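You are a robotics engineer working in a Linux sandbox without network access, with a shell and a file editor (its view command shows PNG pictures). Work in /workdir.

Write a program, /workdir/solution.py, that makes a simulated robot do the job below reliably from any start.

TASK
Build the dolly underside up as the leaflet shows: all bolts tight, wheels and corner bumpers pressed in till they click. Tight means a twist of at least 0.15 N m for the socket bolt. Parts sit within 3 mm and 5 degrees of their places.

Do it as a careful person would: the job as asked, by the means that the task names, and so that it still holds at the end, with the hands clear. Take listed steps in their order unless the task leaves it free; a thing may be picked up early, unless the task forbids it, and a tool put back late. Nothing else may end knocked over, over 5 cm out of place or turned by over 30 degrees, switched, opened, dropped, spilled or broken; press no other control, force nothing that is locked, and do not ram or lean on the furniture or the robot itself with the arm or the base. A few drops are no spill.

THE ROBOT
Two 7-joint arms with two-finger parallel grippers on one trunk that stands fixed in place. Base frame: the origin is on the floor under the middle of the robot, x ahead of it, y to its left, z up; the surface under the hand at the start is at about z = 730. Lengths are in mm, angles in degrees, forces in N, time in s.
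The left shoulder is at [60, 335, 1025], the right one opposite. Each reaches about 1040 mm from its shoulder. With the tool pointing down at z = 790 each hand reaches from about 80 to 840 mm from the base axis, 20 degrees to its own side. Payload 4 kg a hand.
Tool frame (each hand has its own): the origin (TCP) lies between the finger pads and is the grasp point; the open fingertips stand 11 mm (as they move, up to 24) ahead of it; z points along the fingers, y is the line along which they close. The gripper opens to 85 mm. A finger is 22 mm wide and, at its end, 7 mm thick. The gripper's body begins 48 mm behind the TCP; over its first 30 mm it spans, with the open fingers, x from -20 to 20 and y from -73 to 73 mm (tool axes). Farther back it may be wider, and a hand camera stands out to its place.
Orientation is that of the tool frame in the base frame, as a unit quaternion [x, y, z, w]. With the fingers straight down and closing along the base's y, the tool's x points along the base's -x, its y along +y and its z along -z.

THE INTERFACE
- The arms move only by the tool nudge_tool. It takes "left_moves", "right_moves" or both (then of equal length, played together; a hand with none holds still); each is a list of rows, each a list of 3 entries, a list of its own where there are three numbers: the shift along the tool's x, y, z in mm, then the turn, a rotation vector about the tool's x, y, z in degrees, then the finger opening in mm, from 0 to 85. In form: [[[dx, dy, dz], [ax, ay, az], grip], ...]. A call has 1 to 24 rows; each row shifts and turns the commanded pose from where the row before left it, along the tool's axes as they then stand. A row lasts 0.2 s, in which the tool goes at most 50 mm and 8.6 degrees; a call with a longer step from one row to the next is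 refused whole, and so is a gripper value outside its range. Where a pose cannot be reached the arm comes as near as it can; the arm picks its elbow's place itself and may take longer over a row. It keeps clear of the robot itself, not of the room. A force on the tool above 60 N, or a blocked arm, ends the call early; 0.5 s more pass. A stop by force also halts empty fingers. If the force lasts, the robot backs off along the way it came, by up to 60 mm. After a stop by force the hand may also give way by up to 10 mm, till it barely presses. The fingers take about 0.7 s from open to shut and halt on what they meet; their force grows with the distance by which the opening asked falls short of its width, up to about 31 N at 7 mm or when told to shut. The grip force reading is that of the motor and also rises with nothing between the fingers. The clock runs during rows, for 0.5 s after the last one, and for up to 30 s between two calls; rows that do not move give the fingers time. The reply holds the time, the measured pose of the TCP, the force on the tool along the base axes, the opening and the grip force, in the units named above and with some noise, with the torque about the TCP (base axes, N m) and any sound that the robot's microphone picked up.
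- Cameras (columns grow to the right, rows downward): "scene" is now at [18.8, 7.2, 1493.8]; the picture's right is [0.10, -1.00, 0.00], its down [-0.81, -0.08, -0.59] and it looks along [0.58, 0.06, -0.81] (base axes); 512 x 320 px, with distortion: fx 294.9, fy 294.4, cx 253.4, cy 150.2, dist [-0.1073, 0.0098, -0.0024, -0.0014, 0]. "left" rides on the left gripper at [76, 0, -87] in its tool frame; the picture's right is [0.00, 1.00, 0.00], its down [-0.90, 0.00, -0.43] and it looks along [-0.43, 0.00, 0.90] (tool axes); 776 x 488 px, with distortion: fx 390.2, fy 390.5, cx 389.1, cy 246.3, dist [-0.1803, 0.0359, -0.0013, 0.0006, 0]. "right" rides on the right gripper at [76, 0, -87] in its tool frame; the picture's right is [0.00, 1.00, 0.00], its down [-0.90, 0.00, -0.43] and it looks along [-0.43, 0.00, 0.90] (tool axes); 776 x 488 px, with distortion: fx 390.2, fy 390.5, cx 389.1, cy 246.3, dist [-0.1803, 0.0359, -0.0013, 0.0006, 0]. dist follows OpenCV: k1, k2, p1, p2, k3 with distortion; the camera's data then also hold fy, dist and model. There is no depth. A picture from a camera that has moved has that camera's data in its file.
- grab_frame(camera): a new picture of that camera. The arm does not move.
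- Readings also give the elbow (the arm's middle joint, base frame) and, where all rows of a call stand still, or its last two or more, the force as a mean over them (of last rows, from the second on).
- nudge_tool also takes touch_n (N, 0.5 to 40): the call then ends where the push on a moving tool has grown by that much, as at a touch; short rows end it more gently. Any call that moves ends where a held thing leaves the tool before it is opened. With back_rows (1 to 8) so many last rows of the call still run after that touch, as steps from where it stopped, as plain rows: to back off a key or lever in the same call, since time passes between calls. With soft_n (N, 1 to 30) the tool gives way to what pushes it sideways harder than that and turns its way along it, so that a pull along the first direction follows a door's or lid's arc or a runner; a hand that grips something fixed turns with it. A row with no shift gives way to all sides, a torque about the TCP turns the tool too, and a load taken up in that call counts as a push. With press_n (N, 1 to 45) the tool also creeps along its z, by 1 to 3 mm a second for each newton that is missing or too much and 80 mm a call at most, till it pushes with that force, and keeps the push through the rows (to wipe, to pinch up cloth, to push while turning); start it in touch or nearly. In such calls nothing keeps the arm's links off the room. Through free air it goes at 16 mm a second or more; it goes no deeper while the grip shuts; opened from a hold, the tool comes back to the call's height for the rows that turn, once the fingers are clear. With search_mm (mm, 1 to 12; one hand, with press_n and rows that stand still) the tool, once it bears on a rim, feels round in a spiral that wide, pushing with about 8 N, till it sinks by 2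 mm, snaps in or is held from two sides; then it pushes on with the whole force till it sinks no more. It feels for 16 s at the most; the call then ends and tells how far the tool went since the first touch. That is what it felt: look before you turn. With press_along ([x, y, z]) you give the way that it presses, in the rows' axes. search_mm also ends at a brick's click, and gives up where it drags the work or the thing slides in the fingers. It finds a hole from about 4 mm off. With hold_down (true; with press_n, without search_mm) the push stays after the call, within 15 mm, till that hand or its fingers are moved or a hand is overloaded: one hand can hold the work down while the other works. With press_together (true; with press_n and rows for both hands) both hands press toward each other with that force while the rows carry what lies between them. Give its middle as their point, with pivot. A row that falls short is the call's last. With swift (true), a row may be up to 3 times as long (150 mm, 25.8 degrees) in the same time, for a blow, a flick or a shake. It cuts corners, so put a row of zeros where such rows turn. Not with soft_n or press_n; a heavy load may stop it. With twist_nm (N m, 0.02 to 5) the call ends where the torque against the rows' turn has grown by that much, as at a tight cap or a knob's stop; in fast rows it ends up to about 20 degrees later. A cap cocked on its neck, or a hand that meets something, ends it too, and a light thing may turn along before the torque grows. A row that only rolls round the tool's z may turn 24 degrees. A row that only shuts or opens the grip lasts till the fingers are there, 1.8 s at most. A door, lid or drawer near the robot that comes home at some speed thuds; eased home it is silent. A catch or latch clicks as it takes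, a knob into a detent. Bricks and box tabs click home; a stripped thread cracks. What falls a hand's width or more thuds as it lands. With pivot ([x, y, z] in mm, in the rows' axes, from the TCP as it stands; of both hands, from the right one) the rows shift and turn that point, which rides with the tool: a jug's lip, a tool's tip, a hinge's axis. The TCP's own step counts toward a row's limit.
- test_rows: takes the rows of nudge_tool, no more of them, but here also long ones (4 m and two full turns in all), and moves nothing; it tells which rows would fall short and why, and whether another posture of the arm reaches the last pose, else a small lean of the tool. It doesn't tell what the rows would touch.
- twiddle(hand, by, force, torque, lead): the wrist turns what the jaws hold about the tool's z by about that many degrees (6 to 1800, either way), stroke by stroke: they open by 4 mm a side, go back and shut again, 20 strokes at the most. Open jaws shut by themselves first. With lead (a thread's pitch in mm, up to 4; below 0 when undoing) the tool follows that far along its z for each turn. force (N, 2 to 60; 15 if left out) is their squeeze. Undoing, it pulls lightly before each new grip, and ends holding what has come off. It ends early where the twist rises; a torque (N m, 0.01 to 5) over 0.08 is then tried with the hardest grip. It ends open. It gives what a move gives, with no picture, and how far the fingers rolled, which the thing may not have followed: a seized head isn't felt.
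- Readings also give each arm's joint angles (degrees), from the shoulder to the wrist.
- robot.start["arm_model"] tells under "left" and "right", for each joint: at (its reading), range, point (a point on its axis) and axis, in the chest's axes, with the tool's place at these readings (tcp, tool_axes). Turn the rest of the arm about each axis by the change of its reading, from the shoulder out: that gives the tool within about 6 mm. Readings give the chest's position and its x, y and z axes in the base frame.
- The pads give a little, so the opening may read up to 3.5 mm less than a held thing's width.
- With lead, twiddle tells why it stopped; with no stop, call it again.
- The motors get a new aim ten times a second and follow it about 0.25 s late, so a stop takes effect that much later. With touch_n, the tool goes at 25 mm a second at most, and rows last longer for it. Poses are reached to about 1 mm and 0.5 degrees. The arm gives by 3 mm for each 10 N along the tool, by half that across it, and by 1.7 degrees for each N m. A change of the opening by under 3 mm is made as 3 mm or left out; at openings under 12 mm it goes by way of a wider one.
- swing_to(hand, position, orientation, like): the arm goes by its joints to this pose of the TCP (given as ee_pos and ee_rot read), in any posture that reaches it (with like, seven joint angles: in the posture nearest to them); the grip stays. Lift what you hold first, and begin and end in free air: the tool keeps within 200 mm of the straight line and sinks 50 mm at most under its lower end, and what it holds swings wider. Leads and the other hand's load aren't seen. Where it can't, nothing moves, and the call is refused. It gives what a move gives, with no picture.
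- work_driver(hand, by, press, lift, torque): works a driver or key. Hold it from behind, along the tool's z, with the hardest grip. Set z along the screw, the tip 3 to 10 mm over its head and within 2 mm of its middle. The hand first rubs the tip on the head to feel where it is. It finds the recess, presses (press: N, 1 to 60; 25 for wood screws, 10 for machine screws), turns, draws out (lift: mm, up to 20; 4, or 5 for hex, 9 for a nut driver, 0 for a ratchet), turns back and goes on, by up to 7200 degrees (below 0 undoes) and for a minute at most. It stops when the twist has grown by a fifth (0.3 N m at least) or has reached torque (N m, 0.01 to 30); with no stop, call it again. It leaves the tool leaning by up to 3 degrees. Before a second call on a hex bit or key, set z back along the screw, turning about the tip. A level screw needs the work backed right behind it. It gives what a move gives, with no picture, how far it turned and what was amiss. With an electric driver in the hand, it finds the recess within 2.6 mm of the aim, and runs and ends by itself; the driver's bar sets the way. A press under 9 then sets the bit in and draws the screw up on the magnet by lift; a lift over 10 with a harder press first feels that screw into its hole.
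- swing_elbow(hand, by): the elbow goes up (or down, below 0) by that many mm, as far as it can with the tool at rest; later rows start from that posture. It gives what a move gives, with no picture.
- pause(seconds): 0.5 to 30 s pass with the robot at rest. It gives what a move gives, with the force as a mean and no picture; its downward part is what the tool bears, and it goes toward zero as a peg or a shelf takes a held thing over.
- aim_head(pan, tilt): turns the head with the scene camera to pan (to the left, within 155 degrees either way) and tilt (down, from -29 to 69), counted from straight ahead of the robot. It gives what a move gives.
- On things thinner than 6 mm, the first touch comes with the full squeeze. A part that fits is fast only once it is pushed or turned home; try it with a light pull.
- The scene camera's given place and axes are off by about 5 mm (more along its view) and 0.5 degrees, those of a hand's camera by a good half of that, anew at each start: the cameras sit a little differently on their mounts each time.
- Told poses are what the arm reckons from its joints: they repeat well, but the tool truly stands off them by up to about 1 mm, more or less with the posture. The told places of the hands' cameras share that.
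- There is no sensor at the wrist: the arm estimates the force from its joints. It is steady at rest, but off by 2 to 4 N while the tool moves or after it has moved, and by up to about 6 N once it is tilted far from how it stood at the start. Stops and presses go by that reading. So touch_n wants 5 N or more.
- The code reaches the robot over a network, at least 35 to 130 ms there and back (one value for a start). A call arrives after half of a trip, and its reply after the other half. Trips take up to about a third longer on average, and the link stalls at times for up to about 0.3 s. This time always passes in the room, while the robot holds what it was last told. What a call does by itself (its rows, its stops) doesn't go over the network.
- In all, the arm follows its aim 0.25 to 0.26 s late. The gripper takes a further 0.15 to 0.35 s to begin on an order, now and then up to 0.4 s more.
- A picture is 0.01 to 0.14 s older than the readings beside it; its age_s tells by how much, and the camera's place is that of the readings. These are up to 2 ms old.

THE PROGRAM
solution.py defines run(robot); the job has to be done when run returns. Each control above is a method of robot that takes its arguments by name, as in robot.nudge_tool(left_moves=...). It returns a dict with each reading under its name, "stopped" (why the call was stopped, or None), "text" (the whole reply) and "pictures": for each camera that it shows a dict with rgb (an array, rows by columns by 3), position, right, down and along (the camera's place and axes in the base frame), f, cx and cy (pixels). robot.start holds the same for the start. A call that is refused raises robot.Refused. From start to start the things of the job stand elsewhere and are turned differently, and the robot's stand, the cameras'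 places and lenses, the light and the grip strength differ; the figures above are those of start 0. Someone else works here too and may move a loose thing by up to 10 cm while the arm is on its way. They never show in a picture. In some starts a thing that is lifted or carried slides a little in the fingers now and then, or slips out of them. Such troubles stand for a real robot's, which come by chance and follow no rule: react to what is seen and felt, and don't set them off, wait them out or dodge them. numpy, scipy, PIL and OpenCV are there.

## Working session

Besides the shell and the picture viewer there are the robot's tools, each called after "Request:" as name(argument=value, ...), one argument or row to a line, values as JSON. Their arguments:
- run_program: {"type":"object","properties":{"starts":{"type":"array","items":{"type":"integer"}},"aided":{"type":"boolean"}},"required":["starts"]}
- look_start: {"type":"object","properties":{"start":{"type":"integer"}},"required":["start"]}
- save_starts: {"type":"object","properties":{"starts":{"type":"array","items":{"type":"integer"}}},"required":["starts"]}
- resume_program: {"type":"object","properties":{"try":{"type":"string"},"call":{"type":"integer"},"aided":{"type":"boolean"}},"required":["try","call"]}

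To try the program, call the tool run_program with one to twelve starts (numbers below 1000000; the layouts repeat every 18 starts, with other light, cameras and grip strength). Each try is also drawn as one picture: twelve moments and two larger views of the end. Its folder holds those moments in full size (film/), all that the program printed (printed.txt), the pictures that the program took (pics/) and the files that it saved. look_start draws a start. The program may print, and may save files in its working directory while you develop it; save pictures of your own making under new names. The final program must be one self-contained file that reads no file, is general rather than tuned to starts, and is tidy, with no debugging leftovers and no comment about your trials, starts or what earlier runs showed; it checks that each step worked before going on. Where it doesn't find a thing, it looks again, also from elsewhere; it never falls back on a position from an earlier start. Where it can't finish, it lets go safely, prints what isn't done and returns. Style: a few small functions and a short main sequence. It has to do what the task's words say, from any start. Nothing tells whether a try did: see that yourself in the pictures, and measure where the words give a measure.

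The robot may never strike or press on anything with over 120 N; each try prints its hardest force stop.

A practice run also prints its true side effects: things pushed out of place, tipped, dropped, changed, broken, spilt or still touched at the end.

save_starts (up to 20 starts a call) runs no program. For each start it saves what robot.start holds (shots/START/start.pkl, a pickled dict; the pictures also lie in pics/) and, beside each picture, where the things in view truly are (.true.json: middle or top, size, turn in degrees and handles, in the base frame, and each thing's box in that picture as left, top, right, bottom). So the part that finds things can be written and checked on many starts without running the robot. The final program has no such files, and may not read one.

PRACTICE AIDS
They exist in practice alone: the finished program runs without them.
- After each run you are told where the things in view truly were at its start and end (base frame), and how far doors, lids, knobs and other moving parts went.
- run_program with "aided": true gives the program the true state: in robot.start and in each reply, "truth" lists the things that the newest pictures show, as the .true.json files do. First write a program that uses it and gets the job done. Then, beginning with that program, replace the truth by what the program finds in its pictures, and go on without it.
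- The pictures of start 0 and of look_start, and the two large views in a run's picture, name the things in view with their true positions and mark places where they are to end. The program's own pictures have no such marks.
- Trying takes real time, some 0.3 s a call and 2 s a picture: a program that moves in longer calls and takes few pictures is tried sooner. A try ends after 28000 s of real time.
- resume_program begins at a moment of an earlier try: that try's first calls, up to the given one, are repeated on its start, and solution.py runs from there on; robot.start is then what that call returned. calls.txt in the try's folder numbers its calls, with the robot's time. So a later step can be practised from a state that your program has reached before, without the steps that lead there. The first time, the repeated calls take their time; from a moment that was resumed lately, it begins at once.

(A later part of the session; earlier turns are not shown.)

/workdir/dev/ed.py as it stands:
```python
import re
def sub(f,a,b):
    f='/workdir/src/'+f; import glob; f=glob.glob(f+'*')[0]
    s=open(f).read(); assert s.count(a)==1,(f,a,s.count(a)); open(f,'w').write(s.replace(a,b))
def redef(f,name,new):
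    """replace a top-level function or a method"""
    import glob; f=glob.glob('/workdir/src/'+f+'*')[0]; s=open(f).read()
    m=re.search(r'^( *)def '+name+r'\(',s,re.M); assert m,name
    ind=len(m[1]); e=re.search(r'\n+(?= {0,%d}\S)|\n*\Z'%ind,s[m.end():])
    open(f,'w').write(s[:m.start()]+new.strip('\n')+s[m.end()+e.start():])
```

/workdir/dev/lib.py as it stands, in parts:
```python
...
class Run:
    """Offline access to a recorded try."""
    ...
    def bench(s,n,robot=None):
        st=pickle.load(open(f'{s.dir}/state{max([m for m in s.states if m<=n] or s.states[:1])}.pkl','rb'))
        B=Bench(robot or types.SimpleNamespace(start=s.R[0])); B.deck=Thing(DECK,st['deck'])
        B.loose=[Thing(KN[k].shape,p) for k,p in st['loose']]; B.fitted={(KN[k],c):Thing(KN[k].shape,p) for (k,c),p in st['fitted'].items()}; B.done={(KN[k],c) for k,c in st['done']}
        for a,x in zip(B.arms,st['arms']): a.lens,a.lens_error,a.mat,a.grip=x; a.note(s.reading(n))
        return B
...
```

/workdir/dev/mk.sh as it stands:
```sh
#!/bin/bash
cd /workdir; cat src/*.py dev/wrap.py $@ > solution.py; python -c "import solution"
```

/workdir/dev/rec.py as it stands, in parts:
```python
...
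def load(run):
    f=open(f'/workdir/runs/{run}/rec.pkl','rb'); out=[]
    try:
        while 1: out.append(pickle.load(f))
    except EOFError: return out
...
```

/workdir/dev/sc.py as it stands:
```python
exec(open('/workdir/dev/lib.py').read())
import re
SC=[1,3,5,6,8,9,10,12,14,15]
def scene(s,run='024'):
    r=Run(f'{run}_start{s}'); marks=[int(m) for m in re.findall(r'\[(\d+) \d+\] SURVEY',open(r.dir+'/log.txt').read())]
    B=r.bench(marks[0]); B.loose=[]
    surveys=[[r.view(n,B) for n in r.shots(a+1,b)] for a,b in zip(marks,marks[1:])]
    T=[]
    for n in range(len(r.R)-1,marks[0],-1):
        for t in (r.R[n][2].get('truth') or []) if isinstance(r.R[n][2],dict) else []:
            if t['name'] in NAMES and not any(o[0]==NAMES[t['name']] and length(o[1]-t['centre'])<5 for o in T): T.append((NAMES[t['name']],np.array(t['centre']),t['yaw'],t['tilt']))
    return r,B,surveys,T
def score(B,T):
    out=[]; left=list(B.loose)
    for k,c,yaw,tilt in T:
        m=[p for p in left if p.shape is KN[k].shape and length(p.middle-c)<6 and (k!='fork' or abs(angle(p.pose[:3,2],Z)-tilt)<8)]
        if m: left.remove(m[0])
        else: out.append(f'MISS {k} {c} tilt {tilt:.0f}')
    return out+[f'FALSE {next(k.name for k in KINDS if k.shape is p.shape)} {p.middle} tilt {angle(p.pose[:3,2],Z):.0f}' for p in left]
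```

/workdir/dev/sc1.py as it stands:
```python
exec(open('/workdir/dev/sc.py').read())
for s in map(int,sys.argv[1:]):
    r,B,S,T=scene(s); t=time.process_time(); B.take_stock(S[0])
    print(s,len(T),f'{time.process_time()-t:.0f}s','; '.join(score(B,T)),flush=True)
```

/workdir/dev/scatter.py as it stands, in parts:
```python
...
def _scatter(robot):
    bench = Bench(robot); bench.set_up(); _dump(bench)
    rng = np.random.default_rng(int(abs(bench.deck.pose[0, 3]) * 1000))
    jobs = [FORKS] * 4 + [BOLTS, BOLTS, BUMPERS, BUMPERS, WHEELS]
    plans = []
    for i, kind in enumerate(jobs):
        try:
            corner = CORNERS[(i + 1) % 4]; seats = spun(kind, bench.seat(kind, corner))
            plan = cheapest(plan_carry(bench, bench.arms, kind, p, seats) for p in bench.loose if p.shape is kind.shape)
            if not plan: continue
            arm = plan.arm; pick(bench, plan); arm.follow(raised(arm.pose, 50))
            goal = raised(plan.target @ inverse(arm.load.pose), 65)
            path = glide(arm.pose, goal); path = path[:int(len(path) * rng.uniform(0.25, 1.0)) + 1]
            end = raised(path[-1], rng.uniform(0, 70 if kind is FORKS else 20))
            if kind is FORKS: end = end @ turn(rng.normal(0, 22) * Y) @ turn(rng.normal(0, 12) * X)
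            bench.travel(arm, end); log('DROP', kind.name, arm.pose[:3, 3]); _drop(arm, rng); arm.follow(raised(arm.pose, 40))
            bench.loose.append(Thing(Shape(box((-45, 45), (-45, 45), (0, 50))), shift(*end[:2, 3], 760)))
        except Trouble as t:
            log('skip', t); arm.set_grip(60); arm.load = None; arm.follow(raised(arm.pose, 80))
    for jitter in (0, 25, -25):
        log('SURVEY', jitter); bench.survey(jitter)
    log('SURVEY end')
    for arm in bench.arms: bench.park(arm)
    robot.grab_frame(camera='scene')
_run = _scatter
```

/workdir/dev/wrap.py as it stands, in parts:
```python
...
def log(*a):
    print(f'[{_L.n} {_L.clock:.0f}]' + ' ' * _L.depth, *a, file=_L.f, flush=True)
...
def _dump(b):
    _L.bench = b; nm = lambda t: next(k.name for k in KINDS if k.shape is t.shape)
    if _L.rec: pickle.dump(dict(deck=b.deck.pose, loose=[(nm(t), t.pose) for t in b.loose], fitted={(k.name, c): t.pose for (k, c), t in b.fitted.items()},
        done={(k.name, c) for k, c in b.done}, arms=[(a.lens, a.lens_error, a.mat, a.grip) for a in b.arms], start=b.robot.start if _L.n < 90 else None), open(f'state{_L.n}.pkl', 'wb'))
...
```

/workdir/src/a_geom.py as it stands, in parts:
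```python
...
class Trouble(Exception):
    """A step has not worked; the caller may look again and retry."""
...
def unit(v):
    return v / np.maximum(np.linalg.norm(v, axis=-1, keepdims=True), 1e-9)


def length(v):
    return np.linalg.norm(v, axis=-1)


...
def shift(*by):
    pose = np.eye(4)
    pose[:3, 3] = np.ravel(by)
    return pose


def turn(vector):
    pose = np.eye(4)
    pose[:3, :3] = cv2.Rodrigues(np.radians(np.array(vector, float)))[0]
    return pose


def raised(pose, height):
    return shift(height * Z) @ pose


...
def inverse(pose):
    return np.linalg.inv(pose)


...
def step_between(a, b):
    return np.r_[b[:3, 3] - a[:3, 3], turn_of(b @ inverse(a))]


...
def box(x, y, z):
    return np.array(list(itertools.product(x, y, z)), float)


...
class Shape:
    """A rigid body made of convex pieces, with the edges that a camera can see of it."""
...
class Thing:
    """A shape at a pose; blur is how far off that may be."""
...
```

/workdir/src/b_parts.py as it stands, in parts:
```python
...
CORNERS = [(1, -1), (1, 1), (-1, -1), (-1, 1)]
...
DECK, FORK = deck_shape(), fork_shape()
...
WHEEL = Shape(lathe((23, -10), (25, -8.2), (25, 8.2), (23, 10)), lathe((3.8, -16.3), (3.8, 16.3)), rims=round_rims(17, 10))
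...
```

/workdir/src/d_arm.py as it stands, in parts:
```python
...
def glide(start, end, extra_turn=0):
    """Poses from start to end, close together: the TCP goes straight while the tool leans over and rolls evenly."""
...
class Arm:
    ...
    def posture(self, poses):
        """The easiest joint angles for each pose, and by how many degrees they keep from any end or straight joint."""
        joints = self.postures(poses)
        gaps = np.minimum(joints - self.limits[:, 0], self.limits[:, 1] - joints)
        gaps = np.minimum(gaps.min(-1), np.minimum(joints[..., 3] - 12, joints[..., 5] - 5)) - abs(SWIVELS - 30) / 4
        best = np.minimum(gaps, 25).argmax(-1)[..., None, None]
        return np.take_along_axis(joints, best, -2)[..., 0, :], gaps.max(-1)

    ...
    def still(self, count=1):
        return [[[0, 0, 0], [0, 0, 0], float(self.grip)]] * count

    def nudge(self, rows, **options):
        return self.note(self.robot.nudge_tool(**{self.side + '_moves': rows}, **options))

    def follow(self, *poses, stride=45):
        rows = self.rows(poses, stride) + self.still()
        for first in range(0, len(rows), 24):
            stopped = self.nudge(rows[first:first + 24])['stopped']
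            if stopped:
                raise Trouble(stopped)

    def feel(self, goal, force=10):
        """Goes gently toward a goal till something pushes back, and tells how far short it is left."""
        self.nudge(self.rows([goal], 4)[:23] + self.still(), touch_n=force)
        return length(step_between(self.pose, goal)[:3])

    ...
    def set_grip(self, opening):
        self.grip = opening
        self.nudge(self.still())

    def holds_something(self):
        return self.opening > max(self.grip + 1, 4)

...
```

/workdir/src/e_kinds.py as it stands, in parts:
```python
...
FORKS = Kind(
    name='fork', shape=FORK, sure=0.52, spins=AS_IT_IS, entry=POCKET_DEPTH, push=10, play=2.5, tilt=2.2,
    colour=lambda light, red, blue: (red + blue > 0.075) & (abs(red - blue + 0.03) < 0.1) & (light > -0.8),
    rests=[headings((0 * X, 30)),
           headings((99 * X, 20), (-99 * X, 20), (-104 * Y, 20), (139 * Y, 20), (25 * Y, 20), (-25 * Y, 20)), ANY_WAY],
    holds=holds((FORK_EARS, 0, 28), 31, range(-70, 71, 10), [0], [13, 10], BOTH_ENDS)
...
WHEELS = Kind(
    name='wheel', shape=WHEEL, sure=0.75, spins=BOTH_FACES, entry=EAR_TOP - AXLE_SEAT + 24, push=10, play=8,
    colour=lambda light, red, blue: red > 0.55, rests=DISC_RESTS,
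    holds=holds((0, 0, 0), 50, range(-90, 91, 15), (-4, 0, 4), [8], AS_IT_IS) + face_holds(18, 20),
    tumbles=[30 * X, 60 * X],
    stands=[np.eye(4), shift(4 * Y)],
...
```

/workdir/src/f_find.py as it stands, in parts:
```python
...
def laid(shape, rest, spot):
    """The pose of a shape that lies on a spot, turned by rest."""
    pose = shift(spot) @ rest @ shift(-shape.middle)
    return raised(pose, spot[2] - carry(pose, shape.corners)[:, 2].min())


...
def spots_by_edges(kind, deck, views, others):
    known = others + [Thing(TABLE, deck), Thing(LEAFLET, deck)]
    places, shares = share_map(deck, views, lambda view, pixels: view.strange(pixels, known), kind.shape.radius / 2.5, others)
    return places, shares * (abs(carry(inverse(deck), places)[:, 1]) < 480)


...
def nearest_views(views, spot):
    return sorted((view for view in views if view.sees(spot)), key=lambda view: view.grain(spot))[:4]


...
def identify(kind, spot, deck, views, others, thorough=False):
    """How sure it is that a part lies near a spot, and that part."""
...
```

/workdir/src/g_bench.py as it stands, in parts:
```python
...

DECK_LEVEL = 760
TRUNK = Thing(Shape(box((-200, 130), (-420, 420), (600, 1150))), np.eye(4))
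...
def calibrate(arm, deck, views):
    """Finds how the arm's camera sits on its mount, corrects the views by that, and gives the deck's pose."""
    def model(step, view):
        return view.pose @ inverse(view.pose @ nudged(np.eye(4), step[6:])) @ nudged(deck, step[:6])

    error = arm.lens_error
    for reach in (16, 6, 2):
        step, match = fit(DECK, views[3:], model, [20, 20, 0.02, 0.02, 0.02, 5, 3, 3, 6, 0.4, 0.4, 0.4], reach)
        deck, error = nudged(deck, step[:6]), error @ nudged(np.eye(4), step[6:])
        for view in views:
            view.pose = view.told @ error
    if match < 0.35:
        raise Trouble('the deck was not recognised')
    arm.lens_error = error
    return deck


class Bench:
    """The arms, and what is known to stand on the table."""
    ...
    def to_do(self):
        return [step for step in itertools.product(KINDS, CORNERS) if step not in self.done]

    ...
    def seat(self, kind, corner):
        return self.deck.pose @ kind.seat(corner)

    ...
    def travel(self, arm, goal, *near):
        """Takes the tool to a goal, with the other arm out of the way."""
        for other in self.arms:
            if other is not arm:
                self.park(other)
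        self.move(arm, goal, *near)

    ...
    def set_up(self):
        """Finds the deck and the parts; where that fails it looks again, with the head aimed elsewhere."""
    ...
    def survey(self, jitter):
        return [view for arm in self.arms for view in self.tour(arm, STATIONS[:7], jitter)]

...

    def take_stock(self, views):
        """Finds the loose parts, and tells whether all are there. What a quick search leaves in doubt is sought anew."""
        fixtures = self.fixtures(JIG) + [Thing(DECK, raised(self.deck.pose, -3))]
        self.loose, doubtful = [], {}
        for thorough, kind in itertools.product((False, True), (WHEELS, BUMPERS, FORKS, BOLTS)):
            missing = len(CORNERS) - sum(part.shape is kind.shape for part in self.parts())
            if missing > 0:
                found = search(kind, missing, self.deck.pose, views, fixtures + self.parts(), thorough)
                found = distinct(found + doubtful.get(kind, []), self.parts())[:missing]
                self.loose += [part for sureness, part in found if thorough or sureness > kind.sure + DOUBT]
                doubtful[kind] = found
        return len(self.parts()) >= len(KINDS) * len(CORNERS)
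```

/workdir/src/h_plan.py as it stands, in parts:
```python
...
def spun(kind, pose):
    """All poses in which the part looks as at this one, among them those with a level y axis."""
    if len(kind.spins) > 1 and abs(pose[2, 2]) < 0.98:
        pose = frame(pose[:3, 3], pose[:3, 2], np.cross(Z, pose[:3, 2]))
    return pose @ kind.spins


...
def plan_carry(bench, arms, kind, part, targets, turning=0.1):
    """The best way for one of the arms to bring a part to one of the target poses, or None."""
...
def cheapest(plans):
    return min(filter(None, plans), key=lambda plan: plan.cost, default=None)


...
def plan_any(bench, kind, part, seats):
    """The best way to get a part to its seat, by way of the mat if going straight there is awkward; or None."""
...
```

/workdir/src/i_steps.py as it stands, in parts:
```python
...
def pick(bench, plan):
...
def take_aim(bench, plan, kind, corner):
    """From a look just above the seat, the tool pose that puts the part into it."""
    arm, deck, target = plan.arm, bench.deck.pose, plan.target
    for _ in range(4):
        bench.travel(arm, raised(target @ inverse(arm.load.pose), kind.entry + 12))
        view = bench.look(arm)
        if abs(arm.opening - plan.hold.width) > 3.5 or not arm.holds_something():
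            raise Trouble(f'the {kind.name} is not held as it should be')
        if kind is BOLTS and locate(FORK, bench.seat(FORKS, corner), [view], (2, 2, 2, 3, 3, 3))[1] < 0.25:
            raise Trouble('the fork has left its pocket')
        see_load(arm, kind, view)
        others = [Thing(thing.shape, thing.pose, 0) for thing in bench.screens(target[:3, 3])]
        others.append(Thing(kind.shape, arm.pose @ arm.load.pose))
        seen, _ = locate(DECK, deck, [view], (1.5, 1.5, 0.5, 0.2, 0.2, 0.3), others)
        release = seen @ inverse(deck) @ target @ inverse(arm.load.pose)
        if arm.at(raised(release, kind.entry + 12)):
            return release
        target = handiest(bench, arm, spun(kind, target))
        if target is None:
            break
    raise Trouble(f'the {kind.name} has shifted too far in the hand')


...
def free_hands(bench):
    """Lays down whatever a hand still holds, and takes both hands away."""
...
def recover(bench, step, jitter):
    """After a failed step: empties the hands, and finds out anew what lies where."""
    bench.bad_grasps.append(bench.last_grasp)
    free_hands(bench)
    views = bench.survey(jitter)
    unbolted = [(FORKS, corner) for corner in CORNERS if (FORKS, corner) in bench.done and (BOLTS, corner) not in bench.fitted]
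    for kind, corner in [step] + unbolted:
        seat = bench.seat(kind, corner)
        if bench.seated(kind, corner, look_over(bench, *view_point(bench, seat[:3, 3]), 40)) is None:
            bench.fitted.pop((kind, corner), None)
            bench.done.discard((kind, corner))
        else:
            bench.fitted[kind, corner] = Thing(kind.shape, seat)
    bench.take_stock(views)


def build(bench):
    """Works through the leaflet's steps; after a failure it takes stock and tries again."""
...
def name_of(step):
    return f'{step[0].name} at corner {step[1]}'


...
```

```bash
cd /workdir && python - <<'EOF'
exec(open('dev/ed.py').read())
sub('f','[:, 1]) < 480)','[:, :2] + (25, 0)) < (205, 480)).all(1)')
s=open('src/g_bench.py').read()
s=s.replace('''    def take_stock(self, views):
        """Finds the loose parts, and tells whether all are there. What a quick search leaves in doubt is sought anew."""''','''    def follow_deck(self, views):
        """Finds the deck anew, in case it has been pushed; what is fitted goes with it."""
        views = nearest_views(views, self.deck.middle)
        for offset in sorted(box(*[range(-100, 101, 20)] * 2, [0]), key=length):
            pose = shift(offset) @ self.deck.pose
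            for slack in (12, 12, 2):
                pose, match = locate(DECK, pose, views, (slack, slack, 0.02, 0.02, 0.02, slack / 3))
            if match > DECK_MATCH:
                change = pose @ inverse(self.deck.pose)
                for thing in [self.deck, *self.fitted.values()]:
                    thing.pose = change @ thing.pose
                return

    def take_stock(self, views):
        """Finds the loose parts; if one is missing, it looks again from elsewhere."""
        if not self.find_parts(views):
            self.find_parts(views + self.survey(45))

    def find_parts(self, views):
        """Tells whether all parts are there. What a quick search leaves in doubt is sought thoroughly."""''')
s=s.replace('DECK_LEVEL = 760','DECK_LEVEL, DECK_MATCH = 760, 0.38').replace('if match < 0.35:','if match < DECK_MATCH:')
open('src/g_bench.py','w').write(s)
sub('i','''        seen, _ = locate(DECK, deck, [view], (1.5, 1.5, 0.5, 0.2, 0.2, 0.3), others)
''','''        seen, match = locate(DECK, deck, [view], (1.5, 1.5, 0.5, 0.2, 0.2, 0.3), others)
        if match < DECK_MATCH:
            raise Trouble('the deck is not where it was')
''')
sub('i','''    for arm in bench.arms:
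        if arm.load and arm.holds_something():''','''    for arm in bench.arms:
        if arm.load:
            arm.feel(raised(arm.pose, 45), 20)
        if arm.load and arm.holds_something():''')
sub('i','''    views = bench.survey(jitter)
''','''    views = bench.survey(jitter)
    bench.follow_deck(views)
''')
EOF
cat > /tmp/t.py <<'EOF'
exec(open('/workdir/dev/sc.py').read())
_l=locate
def locate(*a):
    r=_l(*a)
    if a[3][0]==2: M.append(round(r[1],2))
    return r
for run,lo,hi in [('023_start16',75,122),('023_start13',75,123),('023_start4',1490,1539),('023_start0',1457,1504),('023_start20',1509,1557),('023_start7',1080,1127),('023_start11',276,323)]:
    r=Run(run); B=r.bench(lo); V=r.views(lo,hi); D=B.deck.pose.copy(); M=[]; t=time.process_time(); B.follow_deck(V)
    print(run,step_between(D,B.deck.pose),len(M),M[-1],max(M[:-1] or [0]),f'{time.process_time()-t:.0f}s',flush=True)
EOF
python /tmp/t.py; grep -h "< calibrate" runs/02[23]*/log.txt | wc -l
```

```text
023_start16 [-0.39 55.01  0.06  0.04 -0.01  0.97] 12 0.51 0.28 9s
023_start13 [ 0.  0.  0. -0. -0.  0.] 121 0.07 0.14 87s
023_start4 [ 1.31 -0.05  0.01 -0.05 -0.03  0.08] 1 0.47 0 1s
023_start0 [ 1.55 -0.3   0.02 -0.01  0.   -0.09] 1 0.45 0 1s
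023_start20 [ 1.31 -0.04 -0.04 -0.06 -0.05 -0.09] 1 0.52 0 1s
023_start7 [ 0.83 -0.9  -0.04 -0.02  0.05  0.05] 1 0.45 0 1s
023_start11 [ 0.25 -0.25  0.02 -0.07 -0.    0.01] 1 0.53 0 1s
40
```

```bash
cd /workdir && python - <<'EOF'
exec(open('dev/ed.py').read())
sub('g','760, 0.38','760, 0.35')
sub('g','''slack / 3))
            if match > DECK_MATCH:
                change = pose @ inverse(self.deck.pose)
                for thing in [self.deck, *self.fitted.values()]:
                    thing.pose = change @ thing.pose
                return
''','''slack / 3), self.fitted.values())
            if match > DECK_MATCH:
                break
        change = pose @ inverse(self.deck.pose)
        if match > DECK_MATCH and length(step_between(self.deck.pose, pose) * (1, 1, 1, 3, 3, 3)) > 3:
            for thing in [self.deck, *self.fitted.values()]:
                thing.pose = change @ thing.pose
''')
EOF
sed -i "s/,('023_start13',75,123)//" /tmp/t.py; python /tmp/t.py; sed -i 's/B.take_stock(S\[0\])/B.find_parts(S[0])/' dev/sc1.py; export OMP_NUM_THREADS=1;  (python dev/sc1.py 1 3 5 6 8 & python dev/sc1.py 9 10 12 14 15; wait)
```

```text
023_start16 [-0.39 55.01  0.06  0.04 -0.01  0.97] 12 0.51 0.28 9s
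023_start4 [ 0.  0.  0. -0. -0. -0.] 1 0.58 0 1s
023_start0 [0. 0. 0. 0. 0. 0.] 1 0.54 0 2s
023_start20 [0. 0. 0. 0. 0. 0.] 1 0.6 0 2s
023_start7 [ 0.  0.  0.  0. -0.  0.] 1 0.51 0 1s
023_start11 [ 0.  0.  0. -0.  0. -0.] 1 0.58 0 1s
9 16 26s 
1 16 46s MISS bolt [753. 173. 760.] tilt 78
10 16 38s MISS wheel [1021.  341.  755.] tilt 105
12 16 30s 
3 16 56s 
5 16 68s 
6 16 18s 
14 16 113s 
8 16 24s 
15 16 146s MISS wheel [465. 313. 759.] tilt 73
```

```bash
cd /workdir && cat > dev/scatter2.py <<'EOF'

# ======== scatter: drops two forks tumbling, then builds the forks
_todo = Bench.to_do
Bench.to_do = lambda B: [s for s in _todo(B) if s[0] is FORKS]
def _scatter(robot):
    bench = Bench(robot); bench.set_up(); _dump(bench)
    rng = np.random.default_rng(int(abs(bench.deck.pose[0, 3]) * 1000)); kind = FORKS
    for i in rng.permutation(4)[:2]:
        try:
            seats = spun(kind, bench.seat(kind, CORNERS[i]))
            plan = cheapest(plan_carry(bench, bench.arms, kind, p, seats) for p in bench.loose if p.shape is kind.shape)
            arm = plan.arm; pick(bench, plan); arm.follow(raised(arm.pose, 50))
            goal = raised(plan.target @ inverse(arm.load.pose), 90)
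            path = glide(arm.pose, goal); path = path[:int(len(path) * rng.uniform(0.2, 1.0)) + 1]
            for _ in range(50):
                end = raised(path[-1], rng.uniform(10, 50)) @ turn(unit(rng.normal(0, 1, 3) * (1, 1, 0)) * rng.uniform(40, 65))
                if arm.posture(end)[1] > 10 and end[2, 2] < -0.3: break
            bench.travel(arm, end); log('DROP', kind.name, arm.pose[:3, 3])
            arm.grip = 80; arm.nudge(arm.still(5)); arm.load = None; arm.follow(raised(arm.pose, 80))
            bench.loose.append(Thing(Shape(box((-45, 45), (-45, 45), (0, 70))), shift(*end[:2, 3], 760)))
        except Trouble as t:
            log('skip', t); arm.set_grip(60); arm.load = None; arm.follow(raised(arm.pose, 80))
    recover(bench, (FORKS, CORNERS[0]), 0)
    build(bench); free_hands(bench); print('left:', [name_of(s) for s in bench.to_do()])
_run = _scatter
EOF
dev/mk.sh dev/scatter2.py; cat > /tmp/t.py <<'EOF'
exec(open('/workdir/dev/sc.py').read())
r,B,S,T=scene(10); V=sum(S,[]); D=B.deck.pose; spot=np.array([1021,341,730.])
su,p=identify(WHEELS,spot,D,V,[]); print(su,p and p.middle,len(nearest_views(S[0],spot)))
p=p or Thing(WHEEL,laid(WHEEL,turn(-6*Z)@turn(90*X),spot))
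B.loose=[p]; pl=plan_any(B,WHEELS,p,spun(WHEELS,B.seat(WHEELS,(1,1)))); print(pl and pl.cost)
EOF
python /tmp/t.py
```

```text
1.1337393805740064 [1021.75  341.64  754.24] 2
10.975376615715033
```

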